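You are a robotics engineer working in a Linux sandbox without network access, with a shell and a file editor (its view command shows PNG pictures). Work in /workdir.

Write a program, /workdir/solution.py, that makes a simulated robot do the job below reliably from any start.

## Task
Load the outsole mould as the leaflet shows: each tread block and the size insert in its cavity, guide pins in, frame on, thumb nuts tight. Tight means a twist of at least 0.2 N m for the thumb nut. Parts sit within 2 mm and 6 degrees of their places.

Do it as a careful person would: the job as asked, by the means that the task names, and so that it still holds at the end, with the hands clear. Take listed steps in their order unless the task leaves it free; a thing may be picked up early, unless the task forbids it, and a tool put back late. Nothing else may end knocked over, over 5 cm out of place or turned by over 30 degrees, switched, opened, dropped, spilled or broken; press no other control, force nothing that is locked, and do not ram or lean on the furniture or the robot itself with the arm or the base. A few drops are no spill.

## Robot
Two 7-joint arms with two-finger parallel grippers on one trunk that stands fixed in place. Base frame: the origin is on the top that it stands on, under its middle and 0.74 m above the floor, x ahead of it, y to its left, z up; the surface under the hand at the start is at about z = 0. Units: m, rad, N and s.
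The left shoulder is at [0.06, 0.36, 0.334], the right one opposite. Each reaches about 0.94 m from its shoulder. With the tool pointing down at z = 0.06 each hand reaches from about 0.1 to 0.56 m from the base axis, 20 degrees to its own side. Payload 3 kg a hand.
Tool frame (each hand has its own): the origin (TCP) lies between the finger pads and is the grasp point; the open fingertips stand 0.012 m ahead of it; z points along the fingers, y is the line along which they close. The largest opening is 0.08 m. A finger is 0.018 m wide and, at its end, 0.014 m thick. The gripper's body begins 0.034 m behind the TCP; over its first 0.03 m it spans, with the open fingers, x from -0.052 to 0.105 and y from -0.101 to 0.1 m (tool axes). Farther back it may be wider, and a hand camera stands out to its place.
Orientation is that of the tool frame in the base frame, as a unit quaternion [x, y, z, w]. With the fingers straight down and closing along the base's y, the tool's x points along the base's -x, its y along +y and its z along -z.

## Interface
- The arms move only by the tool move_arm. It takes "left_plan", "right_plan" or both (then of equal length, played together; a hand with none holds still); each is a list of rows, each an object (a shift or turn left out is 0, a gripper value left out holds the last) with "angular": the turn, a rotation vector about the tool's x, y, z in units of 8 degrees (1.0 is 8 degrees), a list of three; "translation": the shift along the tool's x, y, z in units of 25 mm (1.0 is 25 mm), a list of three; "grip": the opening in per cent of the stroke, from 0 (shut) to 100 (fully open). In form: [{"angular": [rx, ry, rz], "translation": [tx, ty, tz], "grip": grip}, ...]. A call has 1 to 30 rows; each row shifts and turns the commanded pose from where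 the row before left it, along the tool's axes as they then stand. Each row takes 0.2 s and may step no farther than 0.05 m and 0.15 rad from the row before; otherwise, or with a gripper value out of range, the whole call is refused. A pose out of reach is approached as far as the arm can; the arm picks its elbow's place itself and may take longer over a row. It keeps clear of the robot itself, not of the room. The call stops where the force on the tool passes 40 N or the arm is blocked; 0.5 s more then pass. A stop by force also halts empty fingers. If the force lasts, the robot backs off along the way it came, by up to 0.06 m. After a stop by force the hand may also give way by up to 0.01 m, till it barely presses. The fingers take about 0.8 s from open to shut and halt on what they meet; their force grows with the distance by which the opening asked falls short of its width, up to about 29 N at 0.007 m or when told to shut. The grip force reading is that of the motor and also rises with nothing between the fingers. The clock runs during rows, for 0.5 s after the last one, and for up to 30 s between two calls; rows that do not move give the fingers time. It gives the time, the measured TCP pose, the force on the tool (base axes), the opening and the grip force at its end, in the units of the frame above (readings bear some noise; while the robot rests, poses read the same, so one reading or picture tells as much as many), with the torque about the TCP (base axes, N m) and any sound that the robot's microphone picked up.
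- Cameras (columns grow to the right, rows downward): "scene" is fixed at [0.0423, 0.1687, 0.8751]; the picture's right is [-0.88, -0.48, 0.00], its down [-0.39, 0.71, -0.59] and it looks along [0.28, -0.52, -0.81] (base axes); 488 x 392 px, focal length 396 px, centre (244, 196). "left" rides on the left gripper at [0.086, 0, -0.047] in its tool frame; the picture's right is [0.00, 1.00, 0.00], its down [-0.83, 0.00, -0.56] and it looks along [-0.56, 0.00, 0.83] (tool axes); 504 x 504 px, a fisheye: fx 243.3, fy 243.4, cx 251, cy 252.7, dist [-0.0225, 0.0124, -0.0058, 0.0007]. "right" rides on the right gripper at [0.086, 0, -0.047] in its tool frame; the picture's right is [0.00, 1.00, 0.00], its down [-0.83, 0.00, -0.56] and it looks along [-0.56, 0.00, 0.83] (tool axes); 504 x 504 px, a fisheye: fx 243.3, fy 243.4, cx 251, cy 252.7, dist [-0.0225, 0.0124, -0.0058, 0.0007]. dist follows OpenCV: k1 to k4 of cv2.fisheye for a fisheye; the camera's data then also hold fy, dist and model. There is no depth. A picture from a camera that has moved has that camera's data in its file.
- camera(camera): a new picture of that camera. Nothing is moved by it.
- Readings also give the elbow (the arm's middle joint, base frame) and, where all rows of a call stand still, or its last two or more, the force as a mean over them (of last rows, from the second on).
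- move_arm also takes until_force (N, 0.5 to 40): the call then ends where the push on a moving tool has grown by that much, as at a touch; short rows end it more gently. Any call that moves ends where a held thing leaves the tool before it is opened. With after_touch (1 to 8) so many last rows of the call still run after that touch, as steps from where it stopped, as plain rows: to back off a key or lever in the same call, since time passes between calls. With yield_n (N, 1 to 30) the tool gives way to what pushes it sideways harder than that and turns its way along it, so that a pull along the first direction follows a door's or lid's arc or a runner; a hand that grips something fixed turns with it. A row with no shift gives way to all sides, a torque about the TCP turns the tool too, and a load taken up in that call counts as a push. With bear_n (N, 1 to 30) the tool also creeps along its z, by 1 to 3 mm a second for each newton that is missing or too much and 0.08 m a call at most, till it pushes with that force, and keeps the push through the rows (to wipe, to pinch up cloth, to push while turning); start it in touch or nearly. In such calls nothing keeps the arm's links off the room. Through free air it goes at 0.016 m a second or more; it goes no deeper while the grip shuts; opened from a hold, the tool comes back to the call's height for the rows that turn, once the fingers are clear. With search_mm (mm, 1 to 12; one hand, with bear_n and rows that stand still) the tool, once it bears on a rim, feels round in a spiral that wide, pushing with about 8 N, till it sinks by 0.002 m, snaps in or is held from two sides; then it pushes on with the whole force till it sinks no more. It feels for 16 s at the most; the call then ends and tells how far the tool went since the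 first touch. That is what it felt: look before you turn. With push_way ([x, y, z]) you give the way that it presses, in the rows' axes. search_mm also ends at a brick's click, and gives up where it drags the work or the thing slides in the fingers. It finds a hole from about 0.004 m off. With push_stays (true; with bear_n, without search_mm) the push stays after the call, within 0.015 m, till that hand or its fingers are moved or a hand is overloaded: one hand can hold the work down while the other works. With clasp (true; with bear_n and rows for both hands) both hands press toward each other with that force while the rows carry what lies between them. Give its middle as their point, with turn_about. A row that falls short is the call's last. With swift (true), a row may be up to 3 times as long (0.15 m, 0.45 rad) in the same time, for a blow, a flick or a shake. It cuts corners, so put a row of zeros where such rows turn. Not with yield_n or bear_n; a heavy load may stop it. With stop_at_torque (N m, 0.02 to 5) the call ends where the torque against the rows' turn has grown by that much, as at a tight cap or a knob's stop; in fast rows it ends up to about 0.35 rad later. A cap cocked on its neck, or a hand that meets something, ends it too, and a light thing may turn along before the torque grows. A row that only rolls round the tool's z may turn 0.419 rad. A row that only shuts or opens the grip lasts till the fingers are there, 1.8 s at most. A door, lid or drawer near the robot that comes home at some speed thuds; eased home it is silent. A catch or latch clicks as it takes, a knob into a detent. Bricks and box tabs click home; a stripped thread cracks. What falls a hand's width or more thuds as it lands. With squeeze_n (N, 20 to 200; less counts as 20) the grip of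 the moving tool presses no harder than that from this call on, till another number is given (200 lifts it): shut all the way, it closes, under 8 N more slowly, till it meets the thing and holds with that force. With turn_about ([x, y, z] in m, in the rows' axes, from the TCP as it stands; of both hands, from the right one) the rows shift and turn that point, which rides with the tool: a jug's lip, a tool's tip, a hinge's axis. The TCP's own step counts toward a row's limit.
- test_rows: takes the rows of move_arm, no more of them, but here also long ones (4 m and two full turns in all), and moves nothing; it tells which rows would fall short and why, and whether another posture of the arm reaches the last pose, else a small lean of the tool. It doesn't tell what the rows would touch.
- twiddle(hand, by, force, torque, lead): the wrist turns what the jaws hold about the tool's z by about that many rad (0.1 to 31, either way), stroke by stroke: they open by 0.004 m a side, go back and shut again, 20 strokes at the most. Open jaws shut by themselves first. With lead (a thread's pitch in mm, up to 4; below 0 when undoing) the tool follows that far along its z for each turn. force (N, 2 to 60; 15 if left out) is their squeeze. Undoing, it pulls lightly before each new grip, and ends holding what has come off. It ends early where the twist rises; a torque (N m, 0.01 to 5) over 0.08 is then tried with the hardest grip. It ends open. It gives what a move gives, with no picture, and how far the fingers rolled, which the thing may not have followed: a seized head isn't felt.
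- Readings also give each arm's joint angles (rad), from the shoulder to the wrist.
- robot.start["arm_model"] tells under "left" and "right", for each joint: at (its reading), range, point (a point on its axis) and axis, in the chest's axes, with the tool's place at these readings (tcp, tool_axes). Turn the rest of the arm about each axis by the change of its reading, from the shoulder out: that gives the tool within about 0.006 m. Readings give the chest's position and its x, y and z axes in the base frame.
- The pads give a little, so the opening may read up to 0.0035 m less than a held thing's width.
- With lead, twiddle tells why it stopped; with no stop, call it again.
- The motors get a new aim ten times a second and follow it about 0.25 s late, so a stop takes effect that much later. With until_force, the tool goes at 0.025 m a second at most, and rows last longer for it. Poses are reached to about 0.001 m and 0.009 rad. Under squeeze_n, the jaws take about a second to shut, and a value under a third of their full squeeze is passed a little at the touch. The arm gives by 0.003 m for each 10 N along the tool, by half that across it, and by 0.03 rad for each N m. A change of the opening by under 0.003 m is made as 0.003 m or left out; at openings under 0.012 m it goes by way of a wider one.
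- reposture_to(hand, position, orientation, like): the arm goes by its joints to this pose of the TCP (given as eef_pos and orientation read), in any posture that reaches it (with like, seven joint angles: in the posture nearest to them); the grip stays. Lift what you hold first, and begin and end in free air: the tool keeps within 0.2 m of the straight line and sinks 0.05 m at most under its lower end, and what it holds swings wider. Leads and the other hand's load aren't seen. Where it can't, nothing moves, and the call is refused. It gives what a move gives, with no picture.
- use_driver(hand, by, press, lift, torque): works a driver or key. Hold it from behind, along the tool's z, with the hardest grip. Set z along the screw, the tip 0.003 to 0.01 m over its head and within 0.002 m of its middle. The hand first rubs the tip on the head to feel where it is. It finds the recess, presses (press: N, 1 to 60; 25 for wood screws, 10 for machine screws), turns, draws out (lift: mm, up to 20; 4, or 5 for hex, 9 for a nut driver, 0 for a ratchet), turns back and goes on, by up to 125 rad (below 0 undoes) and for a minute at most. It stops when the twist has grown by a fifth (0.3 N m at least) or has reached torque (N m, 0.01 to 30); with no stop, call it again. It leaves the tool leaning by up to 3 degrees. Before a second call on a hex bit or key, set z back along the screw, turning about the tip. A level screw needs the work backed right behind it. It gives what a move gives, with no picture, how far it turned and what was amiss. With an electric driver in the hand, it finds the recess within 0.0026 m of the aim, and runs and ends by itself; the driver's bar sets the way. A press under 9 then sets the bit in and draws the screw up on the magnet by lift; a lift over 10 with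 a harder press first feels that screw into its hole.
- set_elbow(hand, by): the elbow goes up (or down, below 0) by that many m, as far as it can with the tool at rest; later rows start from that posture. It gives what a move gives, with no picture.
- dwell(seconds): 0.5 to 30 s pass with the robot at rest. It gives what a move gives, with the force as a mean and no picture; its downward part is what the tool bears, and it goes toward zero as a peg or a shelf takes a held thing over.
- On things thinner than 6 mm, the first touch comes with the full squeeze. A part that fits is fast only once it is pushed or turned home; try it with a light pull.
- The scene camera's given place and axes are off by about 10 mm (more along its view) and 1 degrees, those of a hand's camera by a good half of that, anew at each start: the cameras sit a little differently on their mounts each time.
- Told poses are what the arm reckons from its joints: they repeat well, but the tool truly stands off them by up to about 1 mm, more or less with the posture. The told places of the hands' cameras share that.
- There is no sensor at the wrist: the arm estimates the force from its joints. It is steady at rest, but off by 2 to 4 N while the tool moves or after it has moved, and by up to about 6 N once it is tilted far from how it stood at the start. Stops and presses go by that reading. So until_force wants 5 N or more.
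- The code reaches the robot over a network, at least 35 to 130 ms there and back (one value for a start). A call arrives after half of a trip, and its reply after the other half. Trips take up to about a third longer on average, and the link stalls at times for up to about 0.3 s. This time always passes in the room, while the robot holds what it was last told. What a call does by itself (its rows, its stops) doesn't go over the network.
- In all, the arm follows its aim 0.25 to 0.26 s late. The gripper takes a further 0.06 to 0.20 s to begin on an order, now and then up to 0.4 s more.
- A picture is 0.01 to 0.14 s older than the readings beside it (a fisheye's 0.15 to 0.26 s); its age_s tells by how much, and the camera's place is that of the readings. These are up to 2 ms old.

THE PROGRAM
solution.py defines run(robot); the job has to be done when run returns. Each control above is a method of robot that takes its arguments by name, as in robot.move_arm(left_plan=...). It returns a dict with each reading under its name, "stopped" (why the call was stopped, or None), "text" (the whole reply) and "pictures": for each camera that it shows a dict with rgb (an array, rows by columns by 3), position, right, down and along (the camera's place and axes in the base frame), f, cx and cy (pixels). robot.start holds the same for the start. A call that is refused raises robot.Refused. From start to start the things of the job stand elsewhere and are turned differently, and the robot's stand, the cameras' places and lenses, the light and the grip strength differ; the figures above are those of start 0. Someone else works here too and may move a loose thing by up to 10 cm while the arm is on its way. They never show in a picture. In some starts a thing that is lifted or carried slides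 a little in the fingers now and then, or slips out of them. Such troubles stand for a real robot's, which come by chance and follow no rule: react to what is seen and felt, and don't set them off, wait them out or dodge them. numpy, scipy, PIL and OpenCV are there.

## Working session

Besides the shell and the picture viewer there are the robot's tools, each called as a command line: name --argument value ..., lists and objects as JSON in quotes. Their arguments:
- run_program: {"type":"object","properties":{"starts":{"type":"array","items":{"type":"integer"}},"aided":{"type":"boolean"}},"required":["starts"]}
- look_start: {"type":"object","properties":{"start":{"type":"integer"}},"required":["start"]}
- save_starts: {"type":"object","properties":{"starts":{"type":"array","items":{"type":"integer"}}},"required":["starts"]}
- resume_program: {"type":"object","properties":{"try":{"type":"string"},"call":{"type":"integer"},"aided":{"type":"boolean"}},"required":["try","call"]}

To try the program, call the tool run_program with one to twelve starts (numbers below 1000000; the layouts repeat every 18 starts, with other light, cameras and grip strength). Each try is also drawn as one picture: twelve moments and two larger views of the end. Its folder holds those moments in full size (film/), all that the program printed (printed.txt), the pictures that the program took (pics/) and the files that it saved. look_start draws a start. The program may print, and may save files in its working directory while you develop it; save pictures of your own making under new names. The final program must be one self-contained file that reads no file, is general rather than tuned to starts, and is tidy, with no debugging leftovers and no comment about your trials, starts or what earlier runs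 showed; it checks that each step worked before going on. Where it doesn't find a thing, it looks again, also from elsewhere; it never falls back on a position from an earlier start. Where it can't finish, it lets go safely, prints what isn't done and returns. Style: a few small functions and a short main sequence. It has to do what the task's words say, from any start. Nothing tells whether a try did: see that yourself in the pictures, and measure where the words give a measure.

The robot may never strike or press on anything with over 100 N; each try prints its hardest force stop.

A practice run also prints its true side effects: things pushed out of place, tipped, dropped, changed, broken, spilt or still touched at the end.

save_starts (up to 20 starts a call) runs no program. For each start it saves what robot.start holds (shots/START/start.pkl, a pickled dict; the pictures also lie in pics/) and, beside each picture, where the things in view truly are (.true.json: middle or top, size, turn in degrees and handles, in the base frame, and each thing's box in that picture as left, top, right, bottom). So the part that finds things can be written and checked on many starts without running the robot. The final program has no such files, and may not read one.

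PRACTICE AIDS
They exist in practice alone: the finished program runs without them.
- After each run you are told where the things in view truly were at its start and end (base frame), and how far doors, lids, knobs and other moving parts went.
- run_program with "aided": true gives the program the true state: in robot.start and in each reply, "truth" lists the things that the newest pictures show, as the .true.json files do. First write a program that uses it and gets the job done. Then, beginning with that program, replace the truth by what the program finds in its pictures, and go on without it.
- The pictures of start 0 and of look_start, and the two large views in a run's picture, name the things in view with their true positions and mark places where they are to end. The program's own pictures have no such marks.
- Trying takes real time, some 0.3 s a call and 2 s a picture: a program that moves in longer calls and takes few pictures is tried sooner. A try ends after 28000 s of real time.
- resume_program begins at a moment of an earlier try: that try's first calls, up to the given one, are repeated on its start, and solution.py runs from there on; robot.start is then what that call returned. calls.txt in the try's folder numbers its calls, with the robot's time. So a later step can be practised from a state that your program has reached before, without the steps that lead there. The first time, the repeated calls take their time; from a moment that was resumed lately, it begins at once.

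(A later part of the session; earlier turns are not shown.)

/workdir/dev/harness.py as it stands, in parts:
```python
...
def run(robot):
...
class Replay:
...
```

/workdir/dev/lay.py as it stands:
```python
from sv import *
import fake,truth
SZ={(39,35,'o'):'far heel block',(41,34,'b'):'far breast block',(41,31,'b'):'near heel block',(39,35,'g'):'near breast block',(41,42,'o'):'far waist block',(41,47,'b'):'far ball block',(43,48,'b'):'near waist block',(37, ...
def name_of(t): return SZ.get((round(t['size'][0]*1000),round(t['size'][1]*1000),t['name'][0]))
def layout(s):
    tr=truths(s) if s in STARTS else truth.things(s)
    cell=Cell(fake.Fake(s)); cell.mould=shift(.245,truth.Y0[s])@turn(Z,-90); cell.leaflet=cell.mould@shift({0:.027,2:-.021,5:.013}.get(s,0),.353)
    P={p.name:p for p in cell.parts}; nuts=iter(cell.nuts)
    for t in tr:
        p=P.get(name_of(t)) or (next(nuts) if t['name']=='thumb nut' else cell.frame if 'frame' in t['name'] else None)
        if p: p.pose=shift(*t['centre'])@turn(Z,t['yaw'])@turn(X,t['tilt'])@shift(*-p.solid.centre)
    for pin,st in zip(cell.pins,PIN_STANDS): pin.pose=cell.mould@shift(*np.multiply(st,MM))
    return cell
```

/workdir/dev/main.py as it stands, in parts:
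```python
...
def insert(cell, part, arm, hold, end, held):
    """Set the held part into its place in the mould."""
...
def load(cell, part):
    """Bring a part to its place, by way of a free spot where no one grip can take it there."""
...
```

```bash
cd /workdir && for s in 0 1 6 8 11 12; do grep -B3 'not between' runs/019_start$s/log.txt | grep -vE 'call|^--|noticed' | cut -c1-130 | sed "s/^/$s /" | head -12; done | head -70
```

```text
0    set_aside right tilt 0 55 slant 91 67 width 26 0.7 1.3 
0    confirm near thumb nut 0.72 [0.1 0.7 -0.1 | -0.7 -0.3 0.1] TRUE none
0    grip 0.0 of 26.0 [-0.4 0.4 -15.5 | 0.1 -0.1 0.1]
0 near thumb nut: it is not between the fingers
0    set_aside right tilt 15 55 slant 91 62 width 26 0.6 1.3 
0    confirm near thumb nut 0.56 [-0.0 -1.9 1.3 | 0.8 0.4 -0.1] TRUE none
0    grip 0.0 of 26.0 [-3.0 0.0 -11.1 | -0.2 -0.1 0.0]
0 near thumb nut: it is not between the fingers
0    set_aside right tilt 0 55 slant 103 74 width 26 0.8 1.3 
0    confirm near thumb nut 0.51 [-0.3 -1.5 1.8 | -1.3 -0.5 -0.2] TRUE none
0    grip 0.0 of 26.4 [-0.1 0.2 -17.2 | -0.0 -0.1 0.0]
0 near thumb nut: it is not between the fingers
1    insert right tilt 0 0 slant 0 0 width 16 0.6 1.9 
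1    confirm far waist block 0.85 [-0.6 1.9 -0.5 | 0.1 0.0 -0.1] TRUE [-1.1 -0.3  0.5] yaw -0 tilt 0
1    grip 0.0 of 16.0 [0.3 0.2 -0.4 | -0.2 -0.2 -0.1]
1 far waist block: it is not between the fingers
1    screw_on right tilt 5 0 slant 5 0 width 27 0.4 2.0 150
1    confirm far thumb nut 0.61 [0.2 0.5 0.1 | -0.0 -0.0 -0.0] TRUE [-0.4 -0.8 -0.8] yaw -161 tilt 0
1    grip 0.0 of 27.0 [0.9 0.5 -18.7 | 0.0 0.3 -0.0]
1 far thumb nut: it is not between the fingers
1    screw_on right tilt 7 0 slant 7 0 width 27 0.4 2.0 150
1    confirm far thumb nut 0.66 [0.2 -0.9 -0.1 | 0.0 -0.0 0.0] TRUE [ 0.4 -0.5 -0.8] yaw -163 tilt 0
1    grip 0.0 of 27.0 [1.7 0.2 -17.6 | 0.1 0.2 0.2]
1 far thumb nut: it is not between the fingers
6    set_aside left tilt 22 22 slant 0 0 width 16 1.3 0.6 
6    confirm far heel block 0.83 [-0.8 -0.2 -0.3 | 0.1 0.0 0.6] TRUE [0.5 0.6 0.3] yaw 0 tilt 0
6    grip 0.0 of 15.6 [-0.8 1.0 -6.3 | 0.1 0.0 -0.0]
6 far heel block: it is not between the fingers
6    set_aside left tilt 22 22 slant 0 0 width 16 1.5 0.6 
6    confirm far heel block 0.84 [0.5 1.0 -0.3 | 0.1 0.0 -0.3] TRUE [ 0.1 -0.3  0.3] yaw -0 tilt 0
6    grip 0.0 of 15.6 [-0.8 -0.2 -7.3 | -0.0 -0.0 -0.1]
6 far heel block: it is not between the fingers
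6    set_aside left tilt 22 22 slant 0 0 width 16 1.3 0.6 
6    confirm far heel block 0.83 [0.0 0.1 -0.1 | 0.1 -0.0 0.2] TRUE [ 0.1 -0.2  0.1] yaw -0 tilt 0
6    grip 0.0 of 15.6 [-0.1 0.0 -6.4 | 0.0 0.0 0.1]
6 far heel block: it is not between the fingers
8    insert right tilt 0 0 slant 0 0 width 10 0.3 1.0 
8    confirm near waist block 0.85 [-0.6 -1.0 -0.4 | -0.0 -0.0 0.4] TRUE [2.  0.1 0.4] yaw 0 tilt 0
8    grip 0.0 of 10.0 [-0.1 -0.4 0.1 | -0.1 -0.0 -0.2]
8 near waist block: it is not between the fingers
8    insert left tilt 12 12 slant 0 0 width 16 0.5 0.7 
8    confirm near ball block 0.75 [-1.3 0.3 0.0 | 0.0 0.0 -0.5] TRUE [ 0.5  0.5 -0.1] yaw 1 tilt 0
8    grip 0.0 of 16.0 [-0.3 -0.1 -0.2 | -0.1 0.1 0.1]
8 near ball block: it is not between the fingers
11    insert left tilt 12 12 slant 0 0 width 22 0.4 1.3 
11    confirm size insert 0.78 [-1.0 -0.1 -0.2 | 0.1 -0.0 1.3] TRUE [ 0.5 -0.6  0.2] yaw -1 tilt 0
11    grip 0.0 of 22.0 [0.2 0.4 -0.2 | 0.0 0.0 0.2]
11 size insert: it is not between the fingers
11    insert left tilt 22 22 slant 0 0 width 16 1.4 0.8 
11    confirm far waist block 0.85 [-0.0 -0.2 -0.1 | 0.1 0.0 -0.1] TRUE [-0.4 -0.5  0.1] yaw 0 tilt 0
11    grip 0.0 of 16.0 [-3.8 0.8 -9.9 | -0.1 -0.1 -0.2]
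11 far waist block: it is not between the fingers
11    set_aside left tilt 22 22 slant 0 0 width 17 1.2 0.7 
11    confirm far waist block 0.86 [3.6 -0.7 -0.5 | 0.2 -0.1 -0.3] TRUE [-0.5 -0.5  0.4] yaw 1 tilt 0
11    grip 0.0 of 16.9 [-0.0 0.2 -8.9 | -0.1 -0.0 0.1]
11 far waist block: it is not between the fingers
12    set_aside right tilt 0 0 slant 0 0 width 16 0.5 0.7 
12    confirm near front block 0.63 [-1.3 -0.6 -0.3 | -0.1 0.0 -0.4] TRUE [ 1.  -2.1  0.2] yaw 0 tilt 0
12    grip 0.0 of 16.0 [-0.1 -0.0 -9.1 | 0.1 -0.0 0.1]
12 near front block: it is not between the fingers
```

```bash
cd /workdir && for s in 0 1 5 6 8 11 12; do grep -B1 'not where' runs/019_start$s/log.txt | grep -vE 'call|^--|noticed' | paste - - | cut -c1-170 | sed "s/^/$s /" | head -6; done; grep -h examined runs/019_start*/log.txt | cut -c1-80 | head -60
```

```text
0    confirm far front block 0.31 [7.6 5.7 0.0 | 0.0 0.0 4.2] TRUE [-2.5 -9.  -0. ] yaw -3 tilt 0	near ball block: it is not where it was seen
0    confirm near front block 0.86 [-0.9 -5.5 -0.4 | -0.0 -0.1 -1.6] TRUE [0.6 0.1 0.4] yaw 1 tilt 0	near front block: it is not where it was seen
0    confirm toe guide pin 0.53 [2.5 3.3 -0.0 | 0.0 -0.0 0.0] TRUE [ 0.8 -1.2  0.5] yaw 80 tilt 0	toe guide pin: it is not where it was seen
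1    confirm size insert 0.76 [2.0 -0.2 -0.3 | 0.0 0.0 -30.6] TRUE [-0.6 -1.3  0.3] yaw 1 tilt 0	size insert: it is not where it was seen
1    confirm toe block 0.90 [3.0 -6.6 -0.1 | -0.0 0.0 -3.9] TRUE [-0.6  0.5  0.1] yaw 1 tilt 0	toe block: it is not where it was seen
5    confirm far front block 0.80 [-1.2 -0.7 -0.2 | -0.0 0.1 -14.0] TRUE [-0.3 -0.1  0.2] yaw 0 tilt 0	far front block: it is not where it was seen
5    confirm far thumb nut 0.63 [4.6 -4.0 0.3 | -0.0 -0.0 -0.0] TRUE none	far thumb nut: it is not where it was seen
5    confirm near thumb nut 0.50 [2.0 -0.5 4.8 | -2.3 0.1 0.8] TRUE [0.5 0.5 0.2] yaw 80 tilt 90	near thumb nut: it is not where it was seen
5    confirm near thumb nut 0.47 [1.5 -0.2 3.8 | -0.5 0.5 0.0] TRUE [4.4 1.7 0.1] yaw 79 tilt 90	near thumb nut: it is not where it was seen
5    confirm near thumb nut 0.69 [2.9 -4.0 0.0 | 0.0 0.0 0.0] TRUE [-0.4  2.1 -0. ] yaw -110 tilt 0	near thumb nut: it is not where it was seen
6    confirm near ball block 0.46 [1.8 -1.3 0.0 | -0.1 -0.0 -3.7] TRUE [ 2.2 -1.1 -0. ] yaw 4 tilt 0	near ball block: it is not where it was seen
6    confirm near ball block 0.26 [-3.2 -4.0 -0.4 | -0.5 0.7 0.5] TRUE none	near ball block: it is not where it was seen
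8    confirm far heel block 0.24 [-2.4 -3.3 4.9 | -2.1 -0.6 -1.8] TRUE [-4.1  3.  -5. ] yaw 79 tilt 0	far heel block: it is not where it was seen
8    confirm far heel block 0.20 [-2.7 -3.0 5.2 | -1.0 -0.2 -1.2] TRUE [-4.5  3.  -5.2] yaw 80 tilt 0	far heel block: it is not where it was seen
8    confirm far heel block 0.21 [-1.4 -3.9 4.2 | 1.9 1.5 0.7] TRUE [-2.   3.6 -5.6] yaw 83 tilt 0	far heel block: it is not where it was seen
8    confirm far heel block 0.25 [-3.0 -3.6 6.0 | -0.6 0.0 -0.8] TRUE [-5.   4.2 -4.7] yaw 81 tilt 0	far heel block: it is not where it was seen
8    confirm near thumb nut 0.39 [-6.2 3.1 0.8 | 0.0 0.0 -0.0] TRUE [1.5 1.4 1.8] yaw 76 tilt 45	near thumb nut: it is not where it was seen
8    confirm near thumb nut 0.71 [2.3 -3.4 2.7 | -1.7 -0.6 0.9] TRUE [ 0.8 -1.4  0.2] yaw -101 tilt 45	near thumb nut: it is not where it was seen
11    confirm far breast block 0.85 [-0.3 -4.6 -0.5 | -0.1 0.0 0.5] TRUE [1.5 1.8 0.5] yaw -0 tilt 0	far breast block: it is not where it was seen
11    confirm far waist block 0.85 [4.1 -1.4 -0.5 | 0.2 -0.1 -0.2] TRUE [-1.3  0.3  0.5] yaw 0 tilt 0	far waist block: it is not where it was seen
11    confirm near waist block 0.85 [-0.3 4.5 -0.6 | 0.1 -0.0 0.8] TRUE [-1.5 -0.4  0.6] yaw -0 tilt 0	near waist block: it is not where it was seen
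12    confirm near thumb nut 0.49 [0.0 -6.0 0.1 | 0.7 0.4 -0.1] TRUE none	near thumb nut: it is not where it was seen
12    confirm near ball block 0.70 [4.1 -0.7 -0.4 | 0.0 -0.1 -0.3] TRUE [-1.3  0.5  0.4] yaw 0 tilt 0	near ball block: it is not where it was seen
12    confirm far front block 0.24 [-1.2 3.5 0.1 | -0.1 0.5 -0.0] TRUE [ 4.8  0.1 -5.1] yaw 88 tilt 136	far front block: it is not where it was seen
12    confirm near front block 0.34 [-0.2 -4.1 0.4 | 1.9 -1.5 2.1] TRUE [-2.6  7.2 -9.1] yaw 137 tilt 0	near front block: it is not where it was seen
12    confirm near front block 0.32 [0.1 -4.0 0.1 | 0.5 -1.0 1.5] TRUE [-2.1  6.8 -8.8] yaw 140 tilt 0	near front block: it is not where it was seen
12    confirm near front block 0.56 [-0.2 -2.0 -0.3 | -1.4 -1.1 -0.6] TRUE [ 1.4 -2.1 -0.2] yaw 0 tilt 0	near front block: it is not where it was seen
   examined far thumb nut 0.63 slant 4 [-202.   -64.4    7.9] 3
   examined near thumb nut 0.65 slant 91 [320.5  49.7  13.8] 3
   examined near ball block 0.68 slant 126 [-139.2  -57.9  -11.1] 3
   examined near thumb nut 0.57 slant 91 [319.1  49.   17. ] 3
   examined near thumb nut 0.64 slant 103 [322.6  51.5  10.3] 3
   examined near thumb nut 0.63 slant 104 [322.9  51.2  10.5] 3
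   examined near thumb nut 0.68 slant 102 [322.4  50.9  11.6] 3
   examined near thumb nut 0.65 slant 103 [322.   50.9  11.6] 3
   examined far thumb nut 0.75 slant 5 [-323.4  309.4   10.3] 3
   examined near thumb nut 0.54 slant 91 [116.6 164.8   9.1] 3
   examined near breast block 0.35 slant 123 [ 386.6 -265.5   39.9] 2
   examined far thumb nut 0.68 slant 7 [-324.   309.7   10.3] 3
   examined far thumb nut 0.71 slant 3 [-323.3  310.3    9. ] 3
   examined far thumb nut 0.68 slant 6 [-323.8  309.8    9.9] 3
   examined far thumb nut 0.72 slant 6 [-323.8  310.1    9.4] 3
   examined far thumb nut 0.72 slant 3 [-323.5  310.8    8.6] 3
   examined far thumb nut 0.72 slant 82 [-104.   -18.    27.5] 3
   examined near thumb nut 0.72 slant 179 [179.2 -51.   11.2] 3
   examined toe block 0.55 slant 38 [215.6 157.    4.6] 3
   examined far thumb nut 0.63 slant 1 [-59.5 172.7   7.5] 3
   examined near thumb nut 0.56 slant 87 [ 86.2 -28.1  33.8] 3
   examined near breast block 0.63 slant 134 [-308.2   79.4   12.2] 3
   examined far front block 0.52 slant 137 [-314.4   76.6    1.5] 3
   examined near breast block 0.78 slant 136 [-311.5   79.7   11.5] 3
   examined far front block 0.20 slant 127 [-219.2   30.7  105. ] 3
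   examined far front block 0.47 slant 126 [-179.8  -19.    37.5] 3
   examined near front block 0.52 slant 53 [315.2  79.5   7.5] 3
   examined near front block 0.54 slant 52 [315.2  79.2   8.3] 3
   examined near front block 0.58 slant 2 [309.3  80.4   7.6] 3
   examined near front block 0.59 slant 1 [309.1  80.4   8. ] 3
   examined near front block 0.58 slant 0 [308.7  80.2   8.6] 3
   examined far thumb nut 0.62 slant 4 [-6.4 60.  36.1] 3
   examined far thumb nut 0.60 slant 18 [-5.9 60.5 40.3] 3
   examined far thumb nut 0.69 slant 8 [-6.1 56.2 41.4] 3
   examined far thumb nut 0.57 slant 71 [ 82.1 -21.3  25.6] 3
   examined near thumb nut 0.64 slant 36 [-1.8 66.6 23.9] 3
   examined far thumb nut 0.66 slant 4 [343.2 105.3  10.8] 3
   examined near thumb nut 0.62 slant 89 [-109.5  171.    16.7] 3
   examined near waist block 0.82 slant 179 [ 351.3 -165.7   10.4] 3
   examined far thumb nut 0.55 slant 52 [340.1 104.5  18.7] 3
   examined far thumb nut 0.61 slant 2 [346.4 105.3   7.5] 3
   examined far thumb nut 0.69 slant 3 [295.8 287.1  11.2] 3
   examined near thumb nut 0.77 slant 66 [-230.6   31.2   11.7] 3
   examined far thumb nut 0.68 slant 1 [-4.  55.9 41.7] 3
   examined far thumb nut 0.73 slant 2 [-4.7 56.8 41.7] 3
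   examined far thumb nut 0.64 slant 1 [-4.8 56.2 42.2] 3
   examined far thumb nut 0.72 slant 2 [-3.6 56.3 41.4] 3
   examined far thumb nut 0.52 slant 4 [-0.2 56.2 37.3] 3
   examined near thumb nut 0.68 slant 3 [-43.9 -55.4  42.5] 3
   examined far thumb nut 0.58 slant 2 [-242.8   -8.9   10.1] 3
   examined near thumb nut 0.64 slant 56 [97.  90.8 11.7] 3
   examined near ball block 0.37 slant 108 [-165.4  -44.4   14.9] 3
   examined near ball block 0.51 slant 90 [ 86.9 -75.9  16.1] 3
   examined near ball block 0.41 slant 112 [-150.7  -42.1  -10.2] 2
   examined near ball block 0.43 slant 72 [ 71.5 -85.3  25.4] 3
   examined near ball block 0.48 slant 52 [ 91.8 -76.   -4. ] 3
   examined near ball block 0.64 slant 129 [125.3  83.5  19.5] 3
   examined far front block 0.49 slant 108 [ 83.8 -84.2  18.3] 3
   examined far front block 0.41 slant 143 [ 87.6 -75.4  -2.4] 3
   examined far thumb nut 0.72 slant 4 [-32.2  12.8  29.5] 3
```

```bash
cd /workdir && cat > dev/t34.py <<'E'
import sys,glob,pickle,re; sys.path.insert(0,'/workdir/dev')
import numpy as np, harness
np.set_printoptions(precision=1,suppress=True,linewidth=220)
for d in sorted(glob.glob('/workdir/runs/%s_start*'%sys.argv[1])):
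    st,calls=harness.load(d); rd=dict(st); k=0
    for n,(nm,kw,o) in enumerate(calls,1):
        if nm=='move_arm' and isinstance(o,dict) and o['stopped'] and kw.get('until_force')==7 and k<4:
            h='left' if 'left_plan' in kw else 'right'; k+=1
            print(d[-7:],n,h[0],len(kw[h+'_plan']),'F0',np.array(rd[h+'_force']),'F1',np.array(o[h+'_force']),'p',np.array(o[h+'_eef_pos'])*1e3,'gap %.0f'%(o[h+'_finger_gap']*1e3),o['stopped'][:150])
        if isinstance(o,dict) and nm!='camera': rd.update({k:v for k,v in o.items() if k!='pictures'})
E
python dev/t34.py 019 | cut -c1-270
```

```text
_start0 552 r 7 F0 [0.7 2.7 3. ] F1 [0.8 1.2 3.6] p [ 290.5 -672.    31.7] gap 36 stopped in row 5 (right hand): the force on the tool passed its limit at 40 N (the readings are from after the stop); the commanded pose is now the me
_start0 568 r 7 F0 [0.8 1.  2.6] F1 [1.  1.  2.1] p [ 287.2 -667.1   31.2] gap 36 stopped in row 6 (right hand): the force on the tool changed by as much as was asked; the commanded pose now lies on the row's line, as far along as t
_start0 584 r 7 F0 [0.6 2.  2. ] F1 [1.6 1.9 2.3] p [ 290.  -672.1   34.2] gap 36 stopped in row 4 (right hand): the force on the tool changed by as much as was asked; the commanded pose now lies on the row's line, as far along as t
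_start0 600 r 7 F0 [2.1 1.2 2.5] F1 [1.6 2.4 4.7] p [ 291.1 -673.3   34.8] gap 36 stopped in row 5 (right hand): the force on the tool changed by as much as was asked; the commanded pose now lies on the row's line, as far along as t
_start1 189 r 7 F0 [ 0.5 -1.6 -1.6] F1 [ 1.2 -0.4  0.1] p [385.2 -40.5  22.9] gap 26 stopped in row 7 (right hand): the force on the tool changed by as much as was asked; the commanded pose now lies on the row's line, as far along as t
_start1 452 r 7 F0 [-0.2 -0.8  0.9] F1 [-0.7 -1.   3.7] p [557.8 -25.   38.4] gap 37 stopped in row 4 (right hand): the force on the tool changed by as much as was asked; the commanded pose now lies on the row's line, as far along as t
_start1 464 r 7 F0 [ 1.8 -0.5  0.8] F1 [ 0.1 -0.8  2.1] p [556.4 -26.   37.4] gap 37 stopped in row 5 (right hand): the force on the tool changed by as much as was asked; the commanded pose now lies on the row's line, as far along as t
_start1 477 r 7 F0 [ 0.5 -0.2  0.9] F1 [0.7 0.1 2.6] p [557.8 -25.3  38.5] gap 37 stopped in row 4 (right hand): the force on the tool changed by as much as was asked; the commanded pose now lies on the row's line, as far along as t
start11 401 r 7 F0 [0.7 0.4 0.9] F1 [0.4 0.2 2.6] p [ 396.4 -566.2   33.4] gap 19 stopped in row 6 (right hand): the force on the tool changed by as much as was asked; the commanded pose now lies on the row's line, as far along as t
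start11 409 r 7 F0 [0.1 0.4 0.6] F1 [0.6 0.2 2.4] p [ 397.1 -565.2   33.7] gap 19 stopped in row 6 (right hand): the force on the tool changed by as much as was asked; the commanded pose now lies on the row's line, as far along as t
start11 417 r 7 F0 [-0.6 -0.3  1.7] F1 [-0.2 -0.8  3.3] p [ 396.3 -565.9   33.1] gap 19 stopped in row 6 (right hand): the force on the tool changed by as much as was asked; the commanded pose now lies on the row's line, as far along as t
start12 419 r 7 F0 [-0.2  0.7 -0.7] F1 [0.  1.2 0.8] p [ 324.2 -609.6   31.8] gap 26 stopped in row 7 (right hand): the force on the tool changed by as much as was asked; the commanded pose now lies on the row's line, as far along as t
_start8 242 r 7 F0 [ 1.8  1.5 -0.3] F1 [2.8 4.  2.4] p [200.8 154.8  22.5] gap 20 stopped in row 7 (right hand): the force on the tool changed by as much as was asked; the commanded pose now lies on the row's line, as far along as t
```

```bash
cd /workdir && cat dev/calls.py; cat dev/pic.py; grep -n 'far heel block call' runs/019_start6/log.txt | head -2; grep -n -B4 'not between' runs/019_start11/log.txt | grep call; grep -n -B4 'not between' runs/019_start8/log.txt | grep call
```

```text
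import sys; sys.path.insert(0,'/workdir/dev')
import harness,numpy as np
np.set_printoptions(precision=1,suppress=True,linewidth=200)
d=sys.argv[1]; a,b=int(sys.argv[2]),int(sys.argv[3]); st,calls=harness.load('/workdir/runs/'+d)
for i,(n,k,o) in enumerate(calls,1):
    if a<=i<=b:
        if isinstance(o,str): print(i,n,'REFUSED',o[:150]); continue
        if n=='camera': print(i,'camera',k['camera']); continue
        h=k.get('hand') or ('left' if 'left_plan' in k else 'right')
        extra=[l for l in o['text'].splitlines() if not l.startswith(('left_','right_','clock','chest','truth'))]
        print(i,n[:6],h[0],{a:b for a,b in k.items() if a not in('left_plan','right_plan','hand','camera','position','orientation','like')} or '','t%.1f'%o['clock'],np.array(o[h+'_eef_pos'])*1000,'gap %.1f'%(o[h+'_finger_gap']*1000),'F',np.array(o[h+'_force']),'T',np.round(o[h+'_ft_torque'],2).tolist(),' '.join(extra)[:int(sys.argv[4]) if len(sys.argv)>4 else 120])
import sys; sys.path.insert(0,'/workdir/dev')
import harness,numpy as np,cv2,os
from cam import *
d=sys.argv[1]; st,calls=harness.load('/workdir/runs/'+d); ims=[]
for a in sys.argv[2:]:
    a=a.split(':'); im=list(calls[int(a[0])-1][2]['pictures'].values())[0]['rgb']
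    if len(a)>1:
        x,y,s=map(int,a[1].split(',')); im=cv2.resize(im[max(y-s//2,0):y+s//2,max(x-s//2,0):x+s//2],(504,504),interpolation=cv2.INTER_CUBIC)
    ims.append((255*(im/255.)**0.8).astype(np.uint8))
if os.path.exists('/workdir/v/a.png'): os.remove('/workdir/v/a.png')
save('a',tile([ims[i:i+3] for i in range(0,len(ims),3)]))
36:far heel block call 61 t 121
41:far heel block call 70 t 141
30-size insert call 52 t 105
101-far waist block call 212 t 424
124-far waist block call 246 t 496
187-toe block call 396 t 757
120-near waist block call 238 t 578
134-near ball block call 259 t 614
```

```bash
cd /workdir && python dev/calls.py 019_start6 66 69 420 | cut -c1-560; echo; python dev/calls.py 019_start11 56 59 300 | cut -c1-420; echo; python dev/calls.py 019_start11 217 221 420 | cut -c1-520; echo; python dev/calls.py 019_start0 550 552 200 | cut -c1-320; python dev/pic.py 019_start0 550
```

```text
66 move_a l  t135.5 [  31.7 -228.1   55.4] gap 25.4 F [ 3.2 -1.2 -0.5] T [0.02, 0.35, 0.03] left hand out of reach, approached as far as the arm can: row 2 (row 2: the arm would meet the robot's body; short by 0.006 m and 0.0 rad) left joints allow a turn about the tool's z of: [0.0, -0.349]
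67 move_a l {'until_force': 7} t137.4 [  31.5 -228.7   31. ] gap 25.4 F [ 3.  -1.  -0.8] T [0.06, 0.25, -0.13] left joints allow a turn about the tool's z of: [0.0, -0.349]
68 move_a l  t138.6 [  31.4 -228.5   31.3] gap 0.0 F [ 2.9 -1.1 -1.1] T [-0.01, 0.27, -0.13] left joints allow a turn about the tool's z of: [0.0, -0.349]
69 move_a l  t139.8 [  31.4 -228.5   31.2] gap 26.0 F [ 3.1 -1.4 -2.3] T [0.01, 0.24, -0.11] left joints allow a turn about the tool's z of: [0.0, -0.349]

56 repost l  t119.5 [560.6 -47.6  95.9] gap 79.9 F [-0.8 -0.6 -1.2] T [0.0, -0.17, 0.28] 
57 camera left
58 move_a l  t121.2 [562.9 -57.4  46.4] gap 31.5 F [-0.7 -2.2  0.6] T [0.1, -0.01, 0.17] left joints allow a turn about the tool's z of: [3.665, -3.316]
59 move_a l {'until_force': 7} t123.2 [563.5 -57.7  21.6] gap 31.5 F [-0.9 -1.5  0.7] T [0.21, -0.1, 0.2] left joints allow a turn about the tool's z of: [3.665, -3.316]

217 camera left
218 move_a l  t438.9 [  85.7 -224.    50.4] gap 25.9 F [-0.2 -0.5 -1.9] T [-0.1, -0.01, 0.18] left joints allow a turn about the tool's z of: [0.873, -0.175]
219 move_a l {'until_force': 7} t441.7 [  86.3 -224.    36. ] gap 25.9 F [-1.4  0.1  0.1] T [-0.26, -0.22, 0.27] left hand out of reach, approached as far as the arm can: row 5 (row 5: the arm would meet the robot's body; short by 0.004 m and 0.0 rad) left joints allow a turn about the tool's z of: [0.873, -0.175]
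220 move_a l  t442.9 [  86.2 -223.9   36. ] gap 0.0 F [-1.5  0.   0.2] T [-0.23, -0.23, 0.27] left joints allow a turn about the tool's z of: [0.873, -0.175]
221 move_a l  t444.1 [  86.2 -223.9   36. ] gap 25.9 F [-1.4  0.   0. ] T [-0.24, -0.22, 0.28] left joints allow a turn about the tool's z of: [0.873, -0.175]

550 camera right
551 move_a r  t1037.0 [ 290.3 -671.6   41.4] gap 36.0 F [0.7 2.7 3. ] T [-0.34, -0.08, 0.17] right joints allow a turn about the tool's z of: [2.793, -4.538] stops so far: 1, the hardest at 40 N
552 move_a r {'until_force': 7} t1038.5 [ 290.5 -672.    31.7] gap 36.0 F [0.8 1.2 3.6] T [-0.2, 0.05, -0.05] right joints allow a turn about the tool's z of: [2.793, -4.712] stops so far: 2, the hardest at 40 N stopped in row 5 (right hand): the force on the tool passed its limit at 40 N (the readings are fr
```

View /workdir/v/a.png

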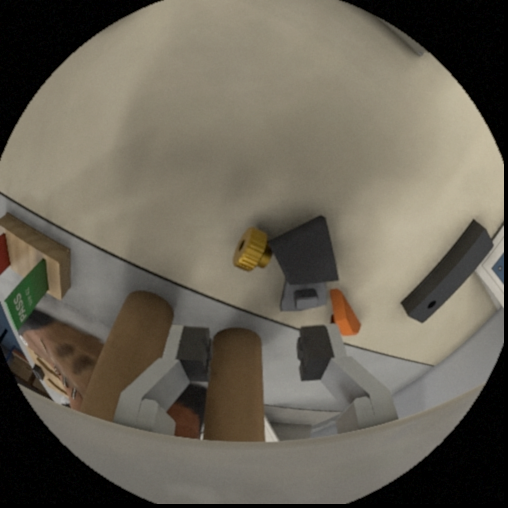

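```bash
cd /workdir && python dev/calls.py 019_start11 60 62 300 | cut -c1-420; echo; python dev/calls.py 019_start8 241 243 420 | cut -c1-620; echo; python dev/calls.py 019_start8 262 266 420 | cut -c1-420; sed -n 20,42p runs/019_start11/log.txt | cut -c1-150
```

```text
60 move_a l  t124.4 [563.4 -57.7  21.5] gap 0.0 F [-1.  -1.4  0.8] T [0.19, -0.1, 0.2] left joints allow a turn about the tool's z of: [3.665, -3.316]
61 move_a l  t125.5 [563.5 -57.7  21.5] gap 32.0 F [-0.8 -1.5  0.7] T [0.19, -0.1, 0.19] left joints allow a turn about the tool's z of: [3.665, -3.316]
62 move_a l  t127.2 [561.4 -47.5  96.1] gap 32.0 F [-1.2 -2.5  0.8] T [0.14, -0.24, 0.35] left joints allow a turn about the tool's z of: [3.665, -3.316]

241 move_a r  t585.0 [200.3 154.7  47.3] gap 19.8 F [ 1.8  1.5 -0.3] T [-0.15, 0.18, 0.12] right joints allow a turn about the tool's z of: [2.967, -4.014] stops so far: 1, the hardest at 40 N
242 move_a r {'until_force': 7} t587.5 [200.8 154.8  22.5] gap 19.8 F [2.8 4.  2.4] T [-0.32, 0.16, -0.04] right joints allow a turn about the tool's z of: [2.967, -4.014] stops so far: 1, the hardest at 40 N stopped in row 7 (right hand): the force on the tool changed by as much as was asked; the commanded pose now lies on the row's line, as far along as the tool got
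243 move_a r  t588.3 [200.9 154.8  22.5] gap 19.8 F [2.9 4.  2.4] T [-0.33, 0.17, -0.04] right joints allow a turn about the tool's z of: [2.967, -4.014] stops so far: 1, the hardest at 40 N

262 repost l  t624.1 [ 350.8 -374.4   98.5] gap 25.7 F [-0.9  1.2  0.3] T [0.06, -0.03, 0.01] stops so far: 1, the hardest at 40 N
263 camera left
264 move_a l  t626.0 [ 350.8 -383.9   49.5] gap 25.7 F [1.5 1.6 0.6] T [-0.13, 0.2, -0.04] left joints allow a turn about the tool's z of: [3.491, -2.793] stops so far: 1, the hardest at 40 N
265 move_a l {'until_force': 7} t628.0 [ 350.5 -384.9   24.6] gap 25.7 F [ 1.2 -0.1  0.4] T [0.04, 0.19, 0.12] left joints allow a turn about the tool's z of: [3.491, -2.793] stops so far: 1, the hardest at 40 N
266 move_a l  t629.2 [ 350.6 -384.8   24.9] gap 0.0 F [ 0.4  0.8 -0.2] T [-0.01, 0.13, 0.07] left joints allow a turn about the tool's z of: [3.491, -2.793] stops so far: 1, the hardest at 40 N
   noticed near waist block 0.88 [-209.  -40.   10.]
   noticed size insert 0.88 [-292.  319.    8.]
   noticed near heel block 0.87 [-309.   44.   10.]
   noticed toe block 0.85 [216. 158.  10.]
   noticed near breast block 0.84 [303. -23.  10.]
   noticed near ball block 0.83 [214. -73.  10.]
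   examined far thumb nut 0.72 slant 82 [-104.   -18.    27.5] 3
   examined near thumb nut 0.72 slant 179 [179.2 -51.   11.2] 3
far thumb nut off the mould call 52 t 105
far thumb nut: it is out of reach
size insert call 52 t 105
   insert left tilt 12 12 slant 0 0 width 22 0.4 1.3 
   confirm size insert 0.78 [-1.0 -0.1 -0.2 | 0.1 -0.0 1.3] TRUE [ 0.5 -0.6  0.2] yaw -1 tilt 0
   grip 0.0 of 22.0 [0.2 0.4 -0.2 | 0.0 0.0 0.2]
size insert: it is not between the fingers
size insert call 62 t 127
   noticed size insert 0.93 [-261.  399.    8.]
size insert: it is out of reach
far heel block call 65 t 130
   insert right tilt 30 30 slant 0 0 width 16 0.4 0.5 
   confirm far heel block 0.80 [0.2 0.5 -0.2 | 0.0 0.0 -0.1] TRUE [-0.1 -1.4  0.2] yaw 0 tilt 0
   grip 14.6 of 16.0 [-0.2 -0.3 -0.4 | 0.0 0.1 0.0]
   in hand 0.39 [-0.5 0.1 -0.1 | -0.3 2.6 0.2] TRUE [-0.6  0.6  1.1] yaw -6 tilt 2
```

```bash
cd /workdir && cat dev/replay.py dev/t19.py dev/t22.py; cat > dev/prof.py <<'E'
import sys,cProfile,pstats,io,contextlib; sys.path.insert(0,'/workdir/dev')
import harness,main,numpy as np
r=harness.Replay('/workdir/runs/'+sys.argv[1]); r.dir='/tmp'; main.REC=r
def go():
    try:
        with contextlib.redirect_stdout(io.StringIO()): main.run(r)
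    except harness.Done: pass
cProfile.run('go()','/tmp/p.out'); print('calls',r.n,len(r.calls))
s=io.StringIO(); pstats.Stats('/tmp/p.out',stream=s).sort_stats('cumtime').print_stats(45)
for l in s.getvalue().splitlines()[6:]: print(l.replace('/workdir/dev/','')[:120])
E
OMP_NUM_THREADS=1 timeout 560 python dev/prof.py 019_start8
```

```text
import sys; sys.path.insert(0,'/workdir/dev')
import harness,main,numpy as np
np.set_printoptions(precision=2,suppress=True,linewidth=200)
r=harness.Replay('/workdir/runs/'+sys.argv[1],int(sys.argv[2]) if len(sys.argv)>2 else 10**9); main.REC=r
try: main.run(r)
except harness.Done: pass
from lay import *
import sys,time
def hd(h): return round(slant(h.tool@DOWN))
for s in map(int,sys.argv[1:]):
    cell=layout(s); t0=time.time(); out=[]
    for n in cell.nuts:
        if n.pose is not None and n.middle[2]>.02: n.pose=None
    for p in cell.fillings+cell.pins:
        if p.pose is None: out.append('?'); continue
        W=finishes(cell,p)
        if not W: out.append('NOPLACE'); continue
        r=direct_plan(cell,p,p.pose,W,W[0][0]+2.5)
        if r: out.append('%s%.1f+%.1f%s'%(r[0].name[0],r[2].cost,r[3].cost,'t%d'%hd(r[1]) if hd(r[1]) else ''))
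        else:
            t1=time.time(); r=relay_plan(cell,p,W)
            out.append('[%s%.1f t%d %.0fs]'%(r[0].name[0],r[2].cost,hd(r[1]),time.time()-t1) if r else 'FAIL(%s %s %d)'%(p.name,(p.middle[:2]*1000).round(),len(pickups(cell,p))))
        p.pose=cell.mould@p.place
    print(s,truth.Y0[s],' '.join(out),round(time.time()-t0),flush=True)
from lay import *
import sys,time
CASES=[(1,'size insert'),(3,'far heel block'),(4,'far heel block'),(5,'far breast block'),(6,'far heel block'),(6,'near heel block'),(7,'size insert'),(10,'far heel block'),(12,'toe block'),(14,'near waist block'),(15,'far ball block'),(15,'far front block'),(15,'near front block')]
def desc(T): 
    z=-T[:3,2]; return 'lean to %d by %d, side %d'%(np.degrees(np.arctan2(z[1],z[0])),slant(T@DOWN),np.degrees(np.arcsin(T[2,1])))
if __name__=='__main__':
  for s,n in CASES[int(sys.argv[1])::2]:
    cell=layout(s)
    for p in cell.fillings:
        if p.name==n: break
        p.pose=cell.mould@p.place
    t0=time.time(); W=pickups(cell,p)
    print(s,n,(p.middle[:2]*1000).round(),len(W),*[(w[1].name[0],round(w[2].cost,1),round(w[3].cost,1),desc(w[3].at@w[2].tool)) for w in W[:1]],round(time.time()-t0),flush=True)
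  for s in (10,15)[int(sys.argv[1])::2]:
    cell=layout(s); p=cell.pins[1]; print(s,[(w[1].name[0],round(w[2].cost,1),round(w[3].cost,1),desc(w[3].at@w[2].tool)) for w in finishes(cell,p)])
calls 474 474

   ncalls  tottime  percall  cumtime  percall filename:lineno(function)
        1    0.000    0.000  530.100  530.100 {built-in method builtins.exec}
        1    0.000    0.000  530.100  530.100 <string>:1(<module>)
        1    0.000    0.000  530.100  530.100 prof.py:4(go)
        1    0.011    0.011  530.100  530.100 main.py:1533(run)
        1    0.000    0.000  481.816  481.816 main.py:1522(carry_on)
       17    0.015    0.001  473.700   27.865 main.py:1391(load)
       29    0.003    0.000  342.835   11.822 main.py:1363(find)
    17903   41.943    0.002  326.977    0.018 main.py:423(trace)
       16    0.018    0.001  326.760   20.422 main.py:1023(clear_up)
        8    0.008    0.001  326.739   40.842 main.py:1000(examine)
        8    0.738    0.092  307.043   38.380 main.py:453(puzzle_out)
   129849    1.508    0.000  180.179    0.001 main.py:430(<genexpr>)
  2818696  151.682    0.000  151.682    0.000 {method 'reduce' of 'numpy.ufunc' objects}
   570339   52.852    0.000  146.641    0.000 main.py:31(dot)
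     8794    2.441    0.000  133.669    0.015 main.py:692(postures_for)
     8722    0.054    0.000  128.702    0.015 main.py:710(posture_for)
    21465    1.069    0.000  125.470    0.006 main.py:683(choices)
   634296    1.160    0.000   94.651    0.000 {method 'sum' of 'numpy.ndarray' objects}
    46368    2.881    0.000   90.799    0.002 main.py:330(edges)
       27    0.040    0.001   81.926    3.034 main.py:1134(finishes)
     3053    0.237    0.000   75.116    0.025 main.py:1100(reach)
    12734    2.733    0.000   65.979    0.005 main.py:669(body_gap)
       28    0.003    0.000   51.207    1.829 main.py:1373(shift_part)
   139545   25.341    0.000   45.504    0.000 main.py:114(crosses)
    46424    3.234    0.000   39.842    0.001 main.py:314(shows)
       54    0.177    0.003   37.753    0.699 main.py:850(peek)
    46368   10.736    0.000   36.091    0.001 main.py:172(edges)
       62    0.199    0.003   36.023    0.581 main.py:446(recognise)
       16    0.003    0.000   33.676    2.105 main.py:983(notice)
    33274   12.488    0.000   33.585    0.001 main.py:597(box_gap)
       30    0.173    0.006   32.541    1.085 main.py:1118(turning)
    29993   24.433    0.001   32.494    0.001 main.py:592(ball_gap)
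    12734    0.592    0.000   31.715    0.002 main.py:679(room_gap)
    10550    7.910    0.001   31.416    0.003 main.py:563(postures)
    38202    5.560    0.000   30.084    0.001 main.py:559(centres)
       10    0.006    0.001   27.470    2.747 main.py:1201(relay_plan)
   291096   14.440    0.000   25.968    0.000 main.py:303(project)
       12    0.123    0.010   23.392    1.949 main.py:1155(pickups)
      715    0.781    0.001   19.898    0.028 main.py:358(fit)
    42143    3.617    0.000   17.971    0.000 main.py:549(frames)
   133096   13.714    0.000   15.598    0.000 main.py:600(<genexpr>)
   567915   12.362    0.000   15.279    0.000 main.py:39(spin)
  1339174    1.394    0.000   14.862    0.000 {method 'clip' of 'numpy.ndarray' objects}
```

```bash
cd /workdir && for s in 5 11 8; do echo == $s; sed -n '/^frame call/,/^far thumb nut call/p' runs/019_start$s/log.txt | grep -v '   way' | cut -c1-210; done; echo; sed -n '/^far thumb nut call/,$p' runs/019_start5/log.txt | head -14 | cut -c1-170
```

```text
== 5
frame call 350 t 631
   frame plan 1.367509766879115 [(-90, 0), (-90, 15)]
   frame 0.81 [-0.4 0.3 -0.0 | 0.2 -0.2 -0.1]
   frame 0.91 [0.2 -0.4 0.5 | -0.1 0.1 0.1]
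   gaps [0.0266, 0.0266] [array([ 0.6, -1.1,  0.5]), array([1. , 1. , 3.7])]
   in hand 0.94 [-0.0 0.7 41.9 | 0.3 -0.0 0.1] TRUE [ 0.2 -0.2  0.1] yaw -0 tilt 0
   in hand 0.90 [0.6 0.5 41.9 | 0.3 0.0 0.2] TRUE [0.3 0.4 0.1] yaw -0 tilt 0
   down False ['[0.7 -1.1 12.2 | 0.2 -0.3 -0.3]', '[0.1 -0.1 13.7 | 0.1 -0.0 0.3]'] [array([ 0.7, -1.7, -1. ]), array([ 2.5,  0.7, -2. ])]
   down True ['[0.7 -1.3 8.9 | 0.4 -1.5 -0.6]', '[0.7 -1.4 9.1 | 0.1 -1.6 0.6]'] [array([0.2, 0.8, 0.4]), array([ 0. , -0.4, -0.4])]
   seated 0.45 [-0.3 -0.2 0.7 | -2.4 0.7 0.0] TRUE [ 0.9 -0.2  5. ] yaw 0 tilt 2
   seated 0.55 [1.0 0.2 0.6 | -0.6 -0.0 0.1] TRUE [ 0.9 -0.2  5. ] yaw 0 tilt 2
far thumb nut call 373 t 665
== 11
frame call 466 t 903
   frame plan 1.4772222404099575 [(-90, 0), (-90, 28)]
   frame 0.82 [-0.5 -1.7 -0.6 | -0.1 -0.0 -0.6]
   frame 0.85 [-0.1 -0.2 0.0 | -0.0 0.0 0.0]
   gaps [0.0265, 0.027] [array([ 1.1, -4.3,  2.5]), array([-1.7,  0.7,  2.6])]
   in hand 0.38 [-0.2 2.1 40.1 | 0.1 0.6 0.8] TRUE [-1.5  0.4  0.9] yaw -1 tilt 0
   in hand 0.87 [-1.5 0.3 40.9 | 0.0 0.4 -0.1] TRUE [ 0.2 -0.9  0.1] yaw -1 tilt 0
   down False ['[0.8 2.1 12.7 | -0.0 -0.1 0.6]', '[0.3 -1.1 11.7 | -0.1 0.2 0.5]'] [array([ 1.8, -3.8, -1.6]), array([-1. , -0.8, -2.1])]
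   down False ['[0.6 1.9 9.5 | -0.1 -2.0 0.6]', '[0.4 -0.6 7.5 | 0.1 -2.0 0.4]'] [array([ 4.5, -2.2,  2.9]), array([-1.4,  0.1,  2.1])]
   seated 0.40 [-1.6 -0.8 2.6 | -0.7 0.4 -0.1] TRUE [ 0.6 -0.5  7. ] yaw -1 tilt 2
   seated 0.60 [-0.4 -0.1 2.3 | 0.4 0.3 0.1] TRUE [ 0.6 -0.5  7. ] yaw -1 tilt 2
far thumb nut call 491 t 940
== 8
frame call 378 t 844
   frame plan 1.4267257104515005 [(-90, 0), (-90, 15)]
   frame 0.79 [-0.4 0.3 -0.2 | -0.0 0.0 0.0]
   frame 0.92 [-1.0 0.6 -0.3 | -0.1 -0.1 0.2]
   gaps [0.0264, 0.0267] [array([0.6, 2.4, 0.9]), array([0.1, 3.6, 2.3])]
   in hand 0.91 [-0.5 0.9 42.0 | -0.3 -0.0 0.1] TRUE [ 1.  -0.1  0. ] yaw 0 tilt 0
   in hand 0.87 [-1.8 1.3 42.1 | -0.2 -0.2 0.4] TRUE [ 0.6 -1.4 -0.1] yaw -0 tilt 0
   down False ['[0.2 -0.2 13.5 | -0.2 -0.2 0.1]', '[0.5 0.8 13.3 | 0.1 -0.1 -0.1]'] [array([ 0.7,  0.8, -2. ]), array([ 1.1,  2.8, -0.9])]
   down False ['[0.5 -0.1 8.3 | 0.0 -2.1 0.1]', '[0.8 0.4 8.6 | 0.2 -2.0 -0.1]'] [array([-0.6,  2.7, -0.7]), array([ 1.1,  0.2, -3.3])]
   seated 0.83 [-0.8 0.2 0.8 | -0.3 0.2 0.2] TRUE [1.9 0.3 0. ] yaw 0 tilt 0
   seated 0.86 [-1.5 0.9 0.4 | -0.2 -0.2 0.2] TRUE [1.9 0.3 0. ] yaw 0 tilt 0
far thumb nut call 401 t 876

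far thumb nut call 373 t 665
   screw_on right tilt 3 0 slant 3 0 width 27 0.5 0.9 210
   confirm far thumb nut 0.69 [0.9 -0.7 -0.0 | 0.0 0.0 -0.0] TRUE none
   grip 25.9 of 27.0 [0.7 -0.2 -0.0 | 0.0 -0.0 -0.1]
   in hand 0.76 [-0.8 -0.3 0.3 | 0.1 3.0 -0.0] TRUE none
   mould 0.38 [-0.0 0.5 -0.0 | 0.0 -0.0 0.0]
   down [0.1 -0.3 8.7 | -0.0 -0.1 0.1] [1.2 0.7 2.1] TRUE none
   stroke 0 +210 False 25.9 [-2.6  1.4  3.7] [-0.03  0.1  -0.12] [0.5 -0.3 -1.2 | 0.1 0.1 -0.0]
   pull True [0.6 -0.3 -1.2 | 0.1 0.1 0.1] [0.3 1.1 0.3]
   stroke 210 +210 False 24.5 [-6.2 -0.5  1.9] [ 0.09 -0.31 -0.1 ] [1.0 -0.3 0.4 | 0.0 0.0 0.0]
   stroke 420 +163 True 25.9 [-0.7 -0.5  0.4] [-0.06  0.11 -0.07] [-0.0 -0.0 0.0 | 0.0 -0.0 -0.0]
   stroke 583 +28 True 24.5 [-0.6 -2.1  2.1] [ 0.03 -0.26  0.  ] [0.0 0.0 0.0 | -0.0 0.0 0.0]
   seated 0.33 other 0.56 [0.6 0.5 4.3 | 1.1 0.4 -0.0] TRUE none
far thumb nut: it does not sit in its place
```

```bash
cd /workdir && sed -n '/^far thumb nut call/,$p' runs/019_start8/log.txt | head -42 | cut -c1-170
```

```text
far thumb nut call 401 t 876
   screw_on right tilt 0 0 slant 0 0 width 27 0.3 0.9 210
   confirm far thumb nut 0.71 [-0.9 0.3 -0.0 | 0.0 0.0 -0.0] TRUE none
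   grip 24.4 of 27.0 [0.2 -0.3 0.1 | -0.1 -0.1 -0.0]
   in hand 0.73 [-0.6 0.5 0.1 | -0.2 1.1 -0.0] TRUE none
   mould 0.56 [-0.9 -0.2 -0.6 | 0.2 0.0 -0.2]
   down [-0.4 0.5 8.1 | -0.1 -0.0 0.1] [2.1 4.  0.2] TRUE none
   stroke 0 +210 False 24.4 [5.9 1.8 1.7] [-0.23 -0.08 -0.09] [-1.8 0.2 -0.7 | 0.1 -0.3 0.1]
   pull True [-1.8 0.2 -0.7 | 0.1 -0.3 0.1] [3.  2.2 1.3]
   stroke 210 +210 False 24.8 [8.9 2.9 0.7] [-0.24 -0.32 -0.12] [-1.2 0.2 0.5 | -0.2 -0.1 0.4]
   stroke 420 +210 False 24.8 [10.   4.8  2.8] [-0.6  -0.17 -0.02] [-1.3 0.4 0.4 | -0.2 -0.1 0.5]
   stroke 631 +210 False 24.8 [8.8 2.3 1.5] [-0.23 -0.26  0.02] [-1.1 0.0 0.5 | -0.2 0.0 0.4]
   stroke 841 +211 False 24.8 [13.   5.7  0.7] [-0.32 -0.14 -0.14] [-1.8 0.0 1.0 | -0.2 -0.2 0.7]
   stroke 1052 +211 False 24.8 [10.9  4.1  0.6] [-0.3   0.04  0.02] [-1.4 0.2 0.8 | -0.2 -0.1 0.7]
   stroke 1263 +210 False 24.8 [9.7 3.5 0.3] [-0.41 -0.14 -0.07] [-1.4 -0.1 0.6 | -0.1 -0.1 0.4]
   stroke 1473 +211 False 24.8 [13.6  7.5  0.8] [-0.51 -0.14 -0.12] [-1.7 -0.0 0.6 | -0.1 -0.1 0.8]
   stroke 1684 +211 False 24.8 [12.9  8.8 -0.1] [-0.64 -0.14 -0.03] [-1.8 0.1 0.6 | -0.2 -0.1 0.8]
   stroke 1895 +158 True 24.8 [ 1.8 -0.8  1.4] [-0.04  0.33 -0.35] [-0.0 0.0 0.0 | 0.0 -0.0 0.0]
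   stroke 2053 +28 True 24.8 [1.4 0.3 1. ] [-0.03  0.12  0.26] [-0.0 0.0 -0.0 | 0.0 0.0 0.0]
   seated 0.55 other 0.73 [-0.6 0.1 0.3 | -1.7 -2.0 -0.0] TRUE none
near thumb nut call 461 t 1016
   screw_on right tilt 7 15 slant 9 0 width 27 0.3 0.8 210
   confirm near thumb nut 0.39 [-6.2 3.1 0.8 | 0.0 0.0 -0.0] TRUE [1.5 1.4 1.8] yaw 76 tilt 45
near thumb nut: it is not where it was seen
near thumb nut call 463 t 1028
   examined near thumb nut 0.61 slant 51 [-175.3  -38.7    6.3] 3
   set_aside right tilt 15 55 slant 51 11 width 26 0.8 1.6 
   confirm near thumb nut 0.71 [2.3 -3.4 2.7 | -1.7 -0.6 0.9] TRUE [ 0.8 -1.4  0.2] yaw -101 tilt 45
near thumb nut: it is not where it was seen
near thumb nut call 472 t 1047
near thumb nut: it is out of reach
end call 472 t 1047
not done: ['far heel block', 'near front block', 'near thumb nut']
```

```bash
cd /workdir && grep -n -A8 'SLIP' runs/019_start11/log.txt | grep -E 'SLIP|call|noticed' | head; grep -A3 'heel guide pin: it does not sit' runs/019_start5/log.txt; python dev/calls.py 019_start11 153 160 10 | grep camera; python dev/calls.py 019_start5 316 326 10 | grep camera; python dev/calls.py 019_start6 244 256 10 | grep camera
```

```text
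78:   SLIP at [305. -79.  98.] call 152
80-near heel block call 153 t 295
81-   noticed near heel block 0.94 [-270.   61.   10.]
85-near heel block call 168 t 325
111:   SLIP at [  91. -217.   72.] call 231
113-far waist block call 232 t 464
114-   noticed far waist block 0.87 [-115. -158.   10.]
119-far waist block call 242 t 485
219:   SLIP at [ 465. -643.  115.] call 450
221-toe guide pin call 451 t 876
heel guide pin: it does not sit in its place
heel guide pin call 320 t 577
heel guide pin: it is not to be seen
toe guide pin call 335 t 600
155 camera left
159 camera right
320 camera right
322 camera right
324 camera right
326 camera right
244 camera right
249 camera right
251 camera right
253 camera right
256 camera right
```

```bash
cd /workdir && python dev/pic.py 019_start5 320 322 324 && cp v/a.png v/b.png && python dev/pic.py 019_start6 244 249 251
```

```text
(no output)
```

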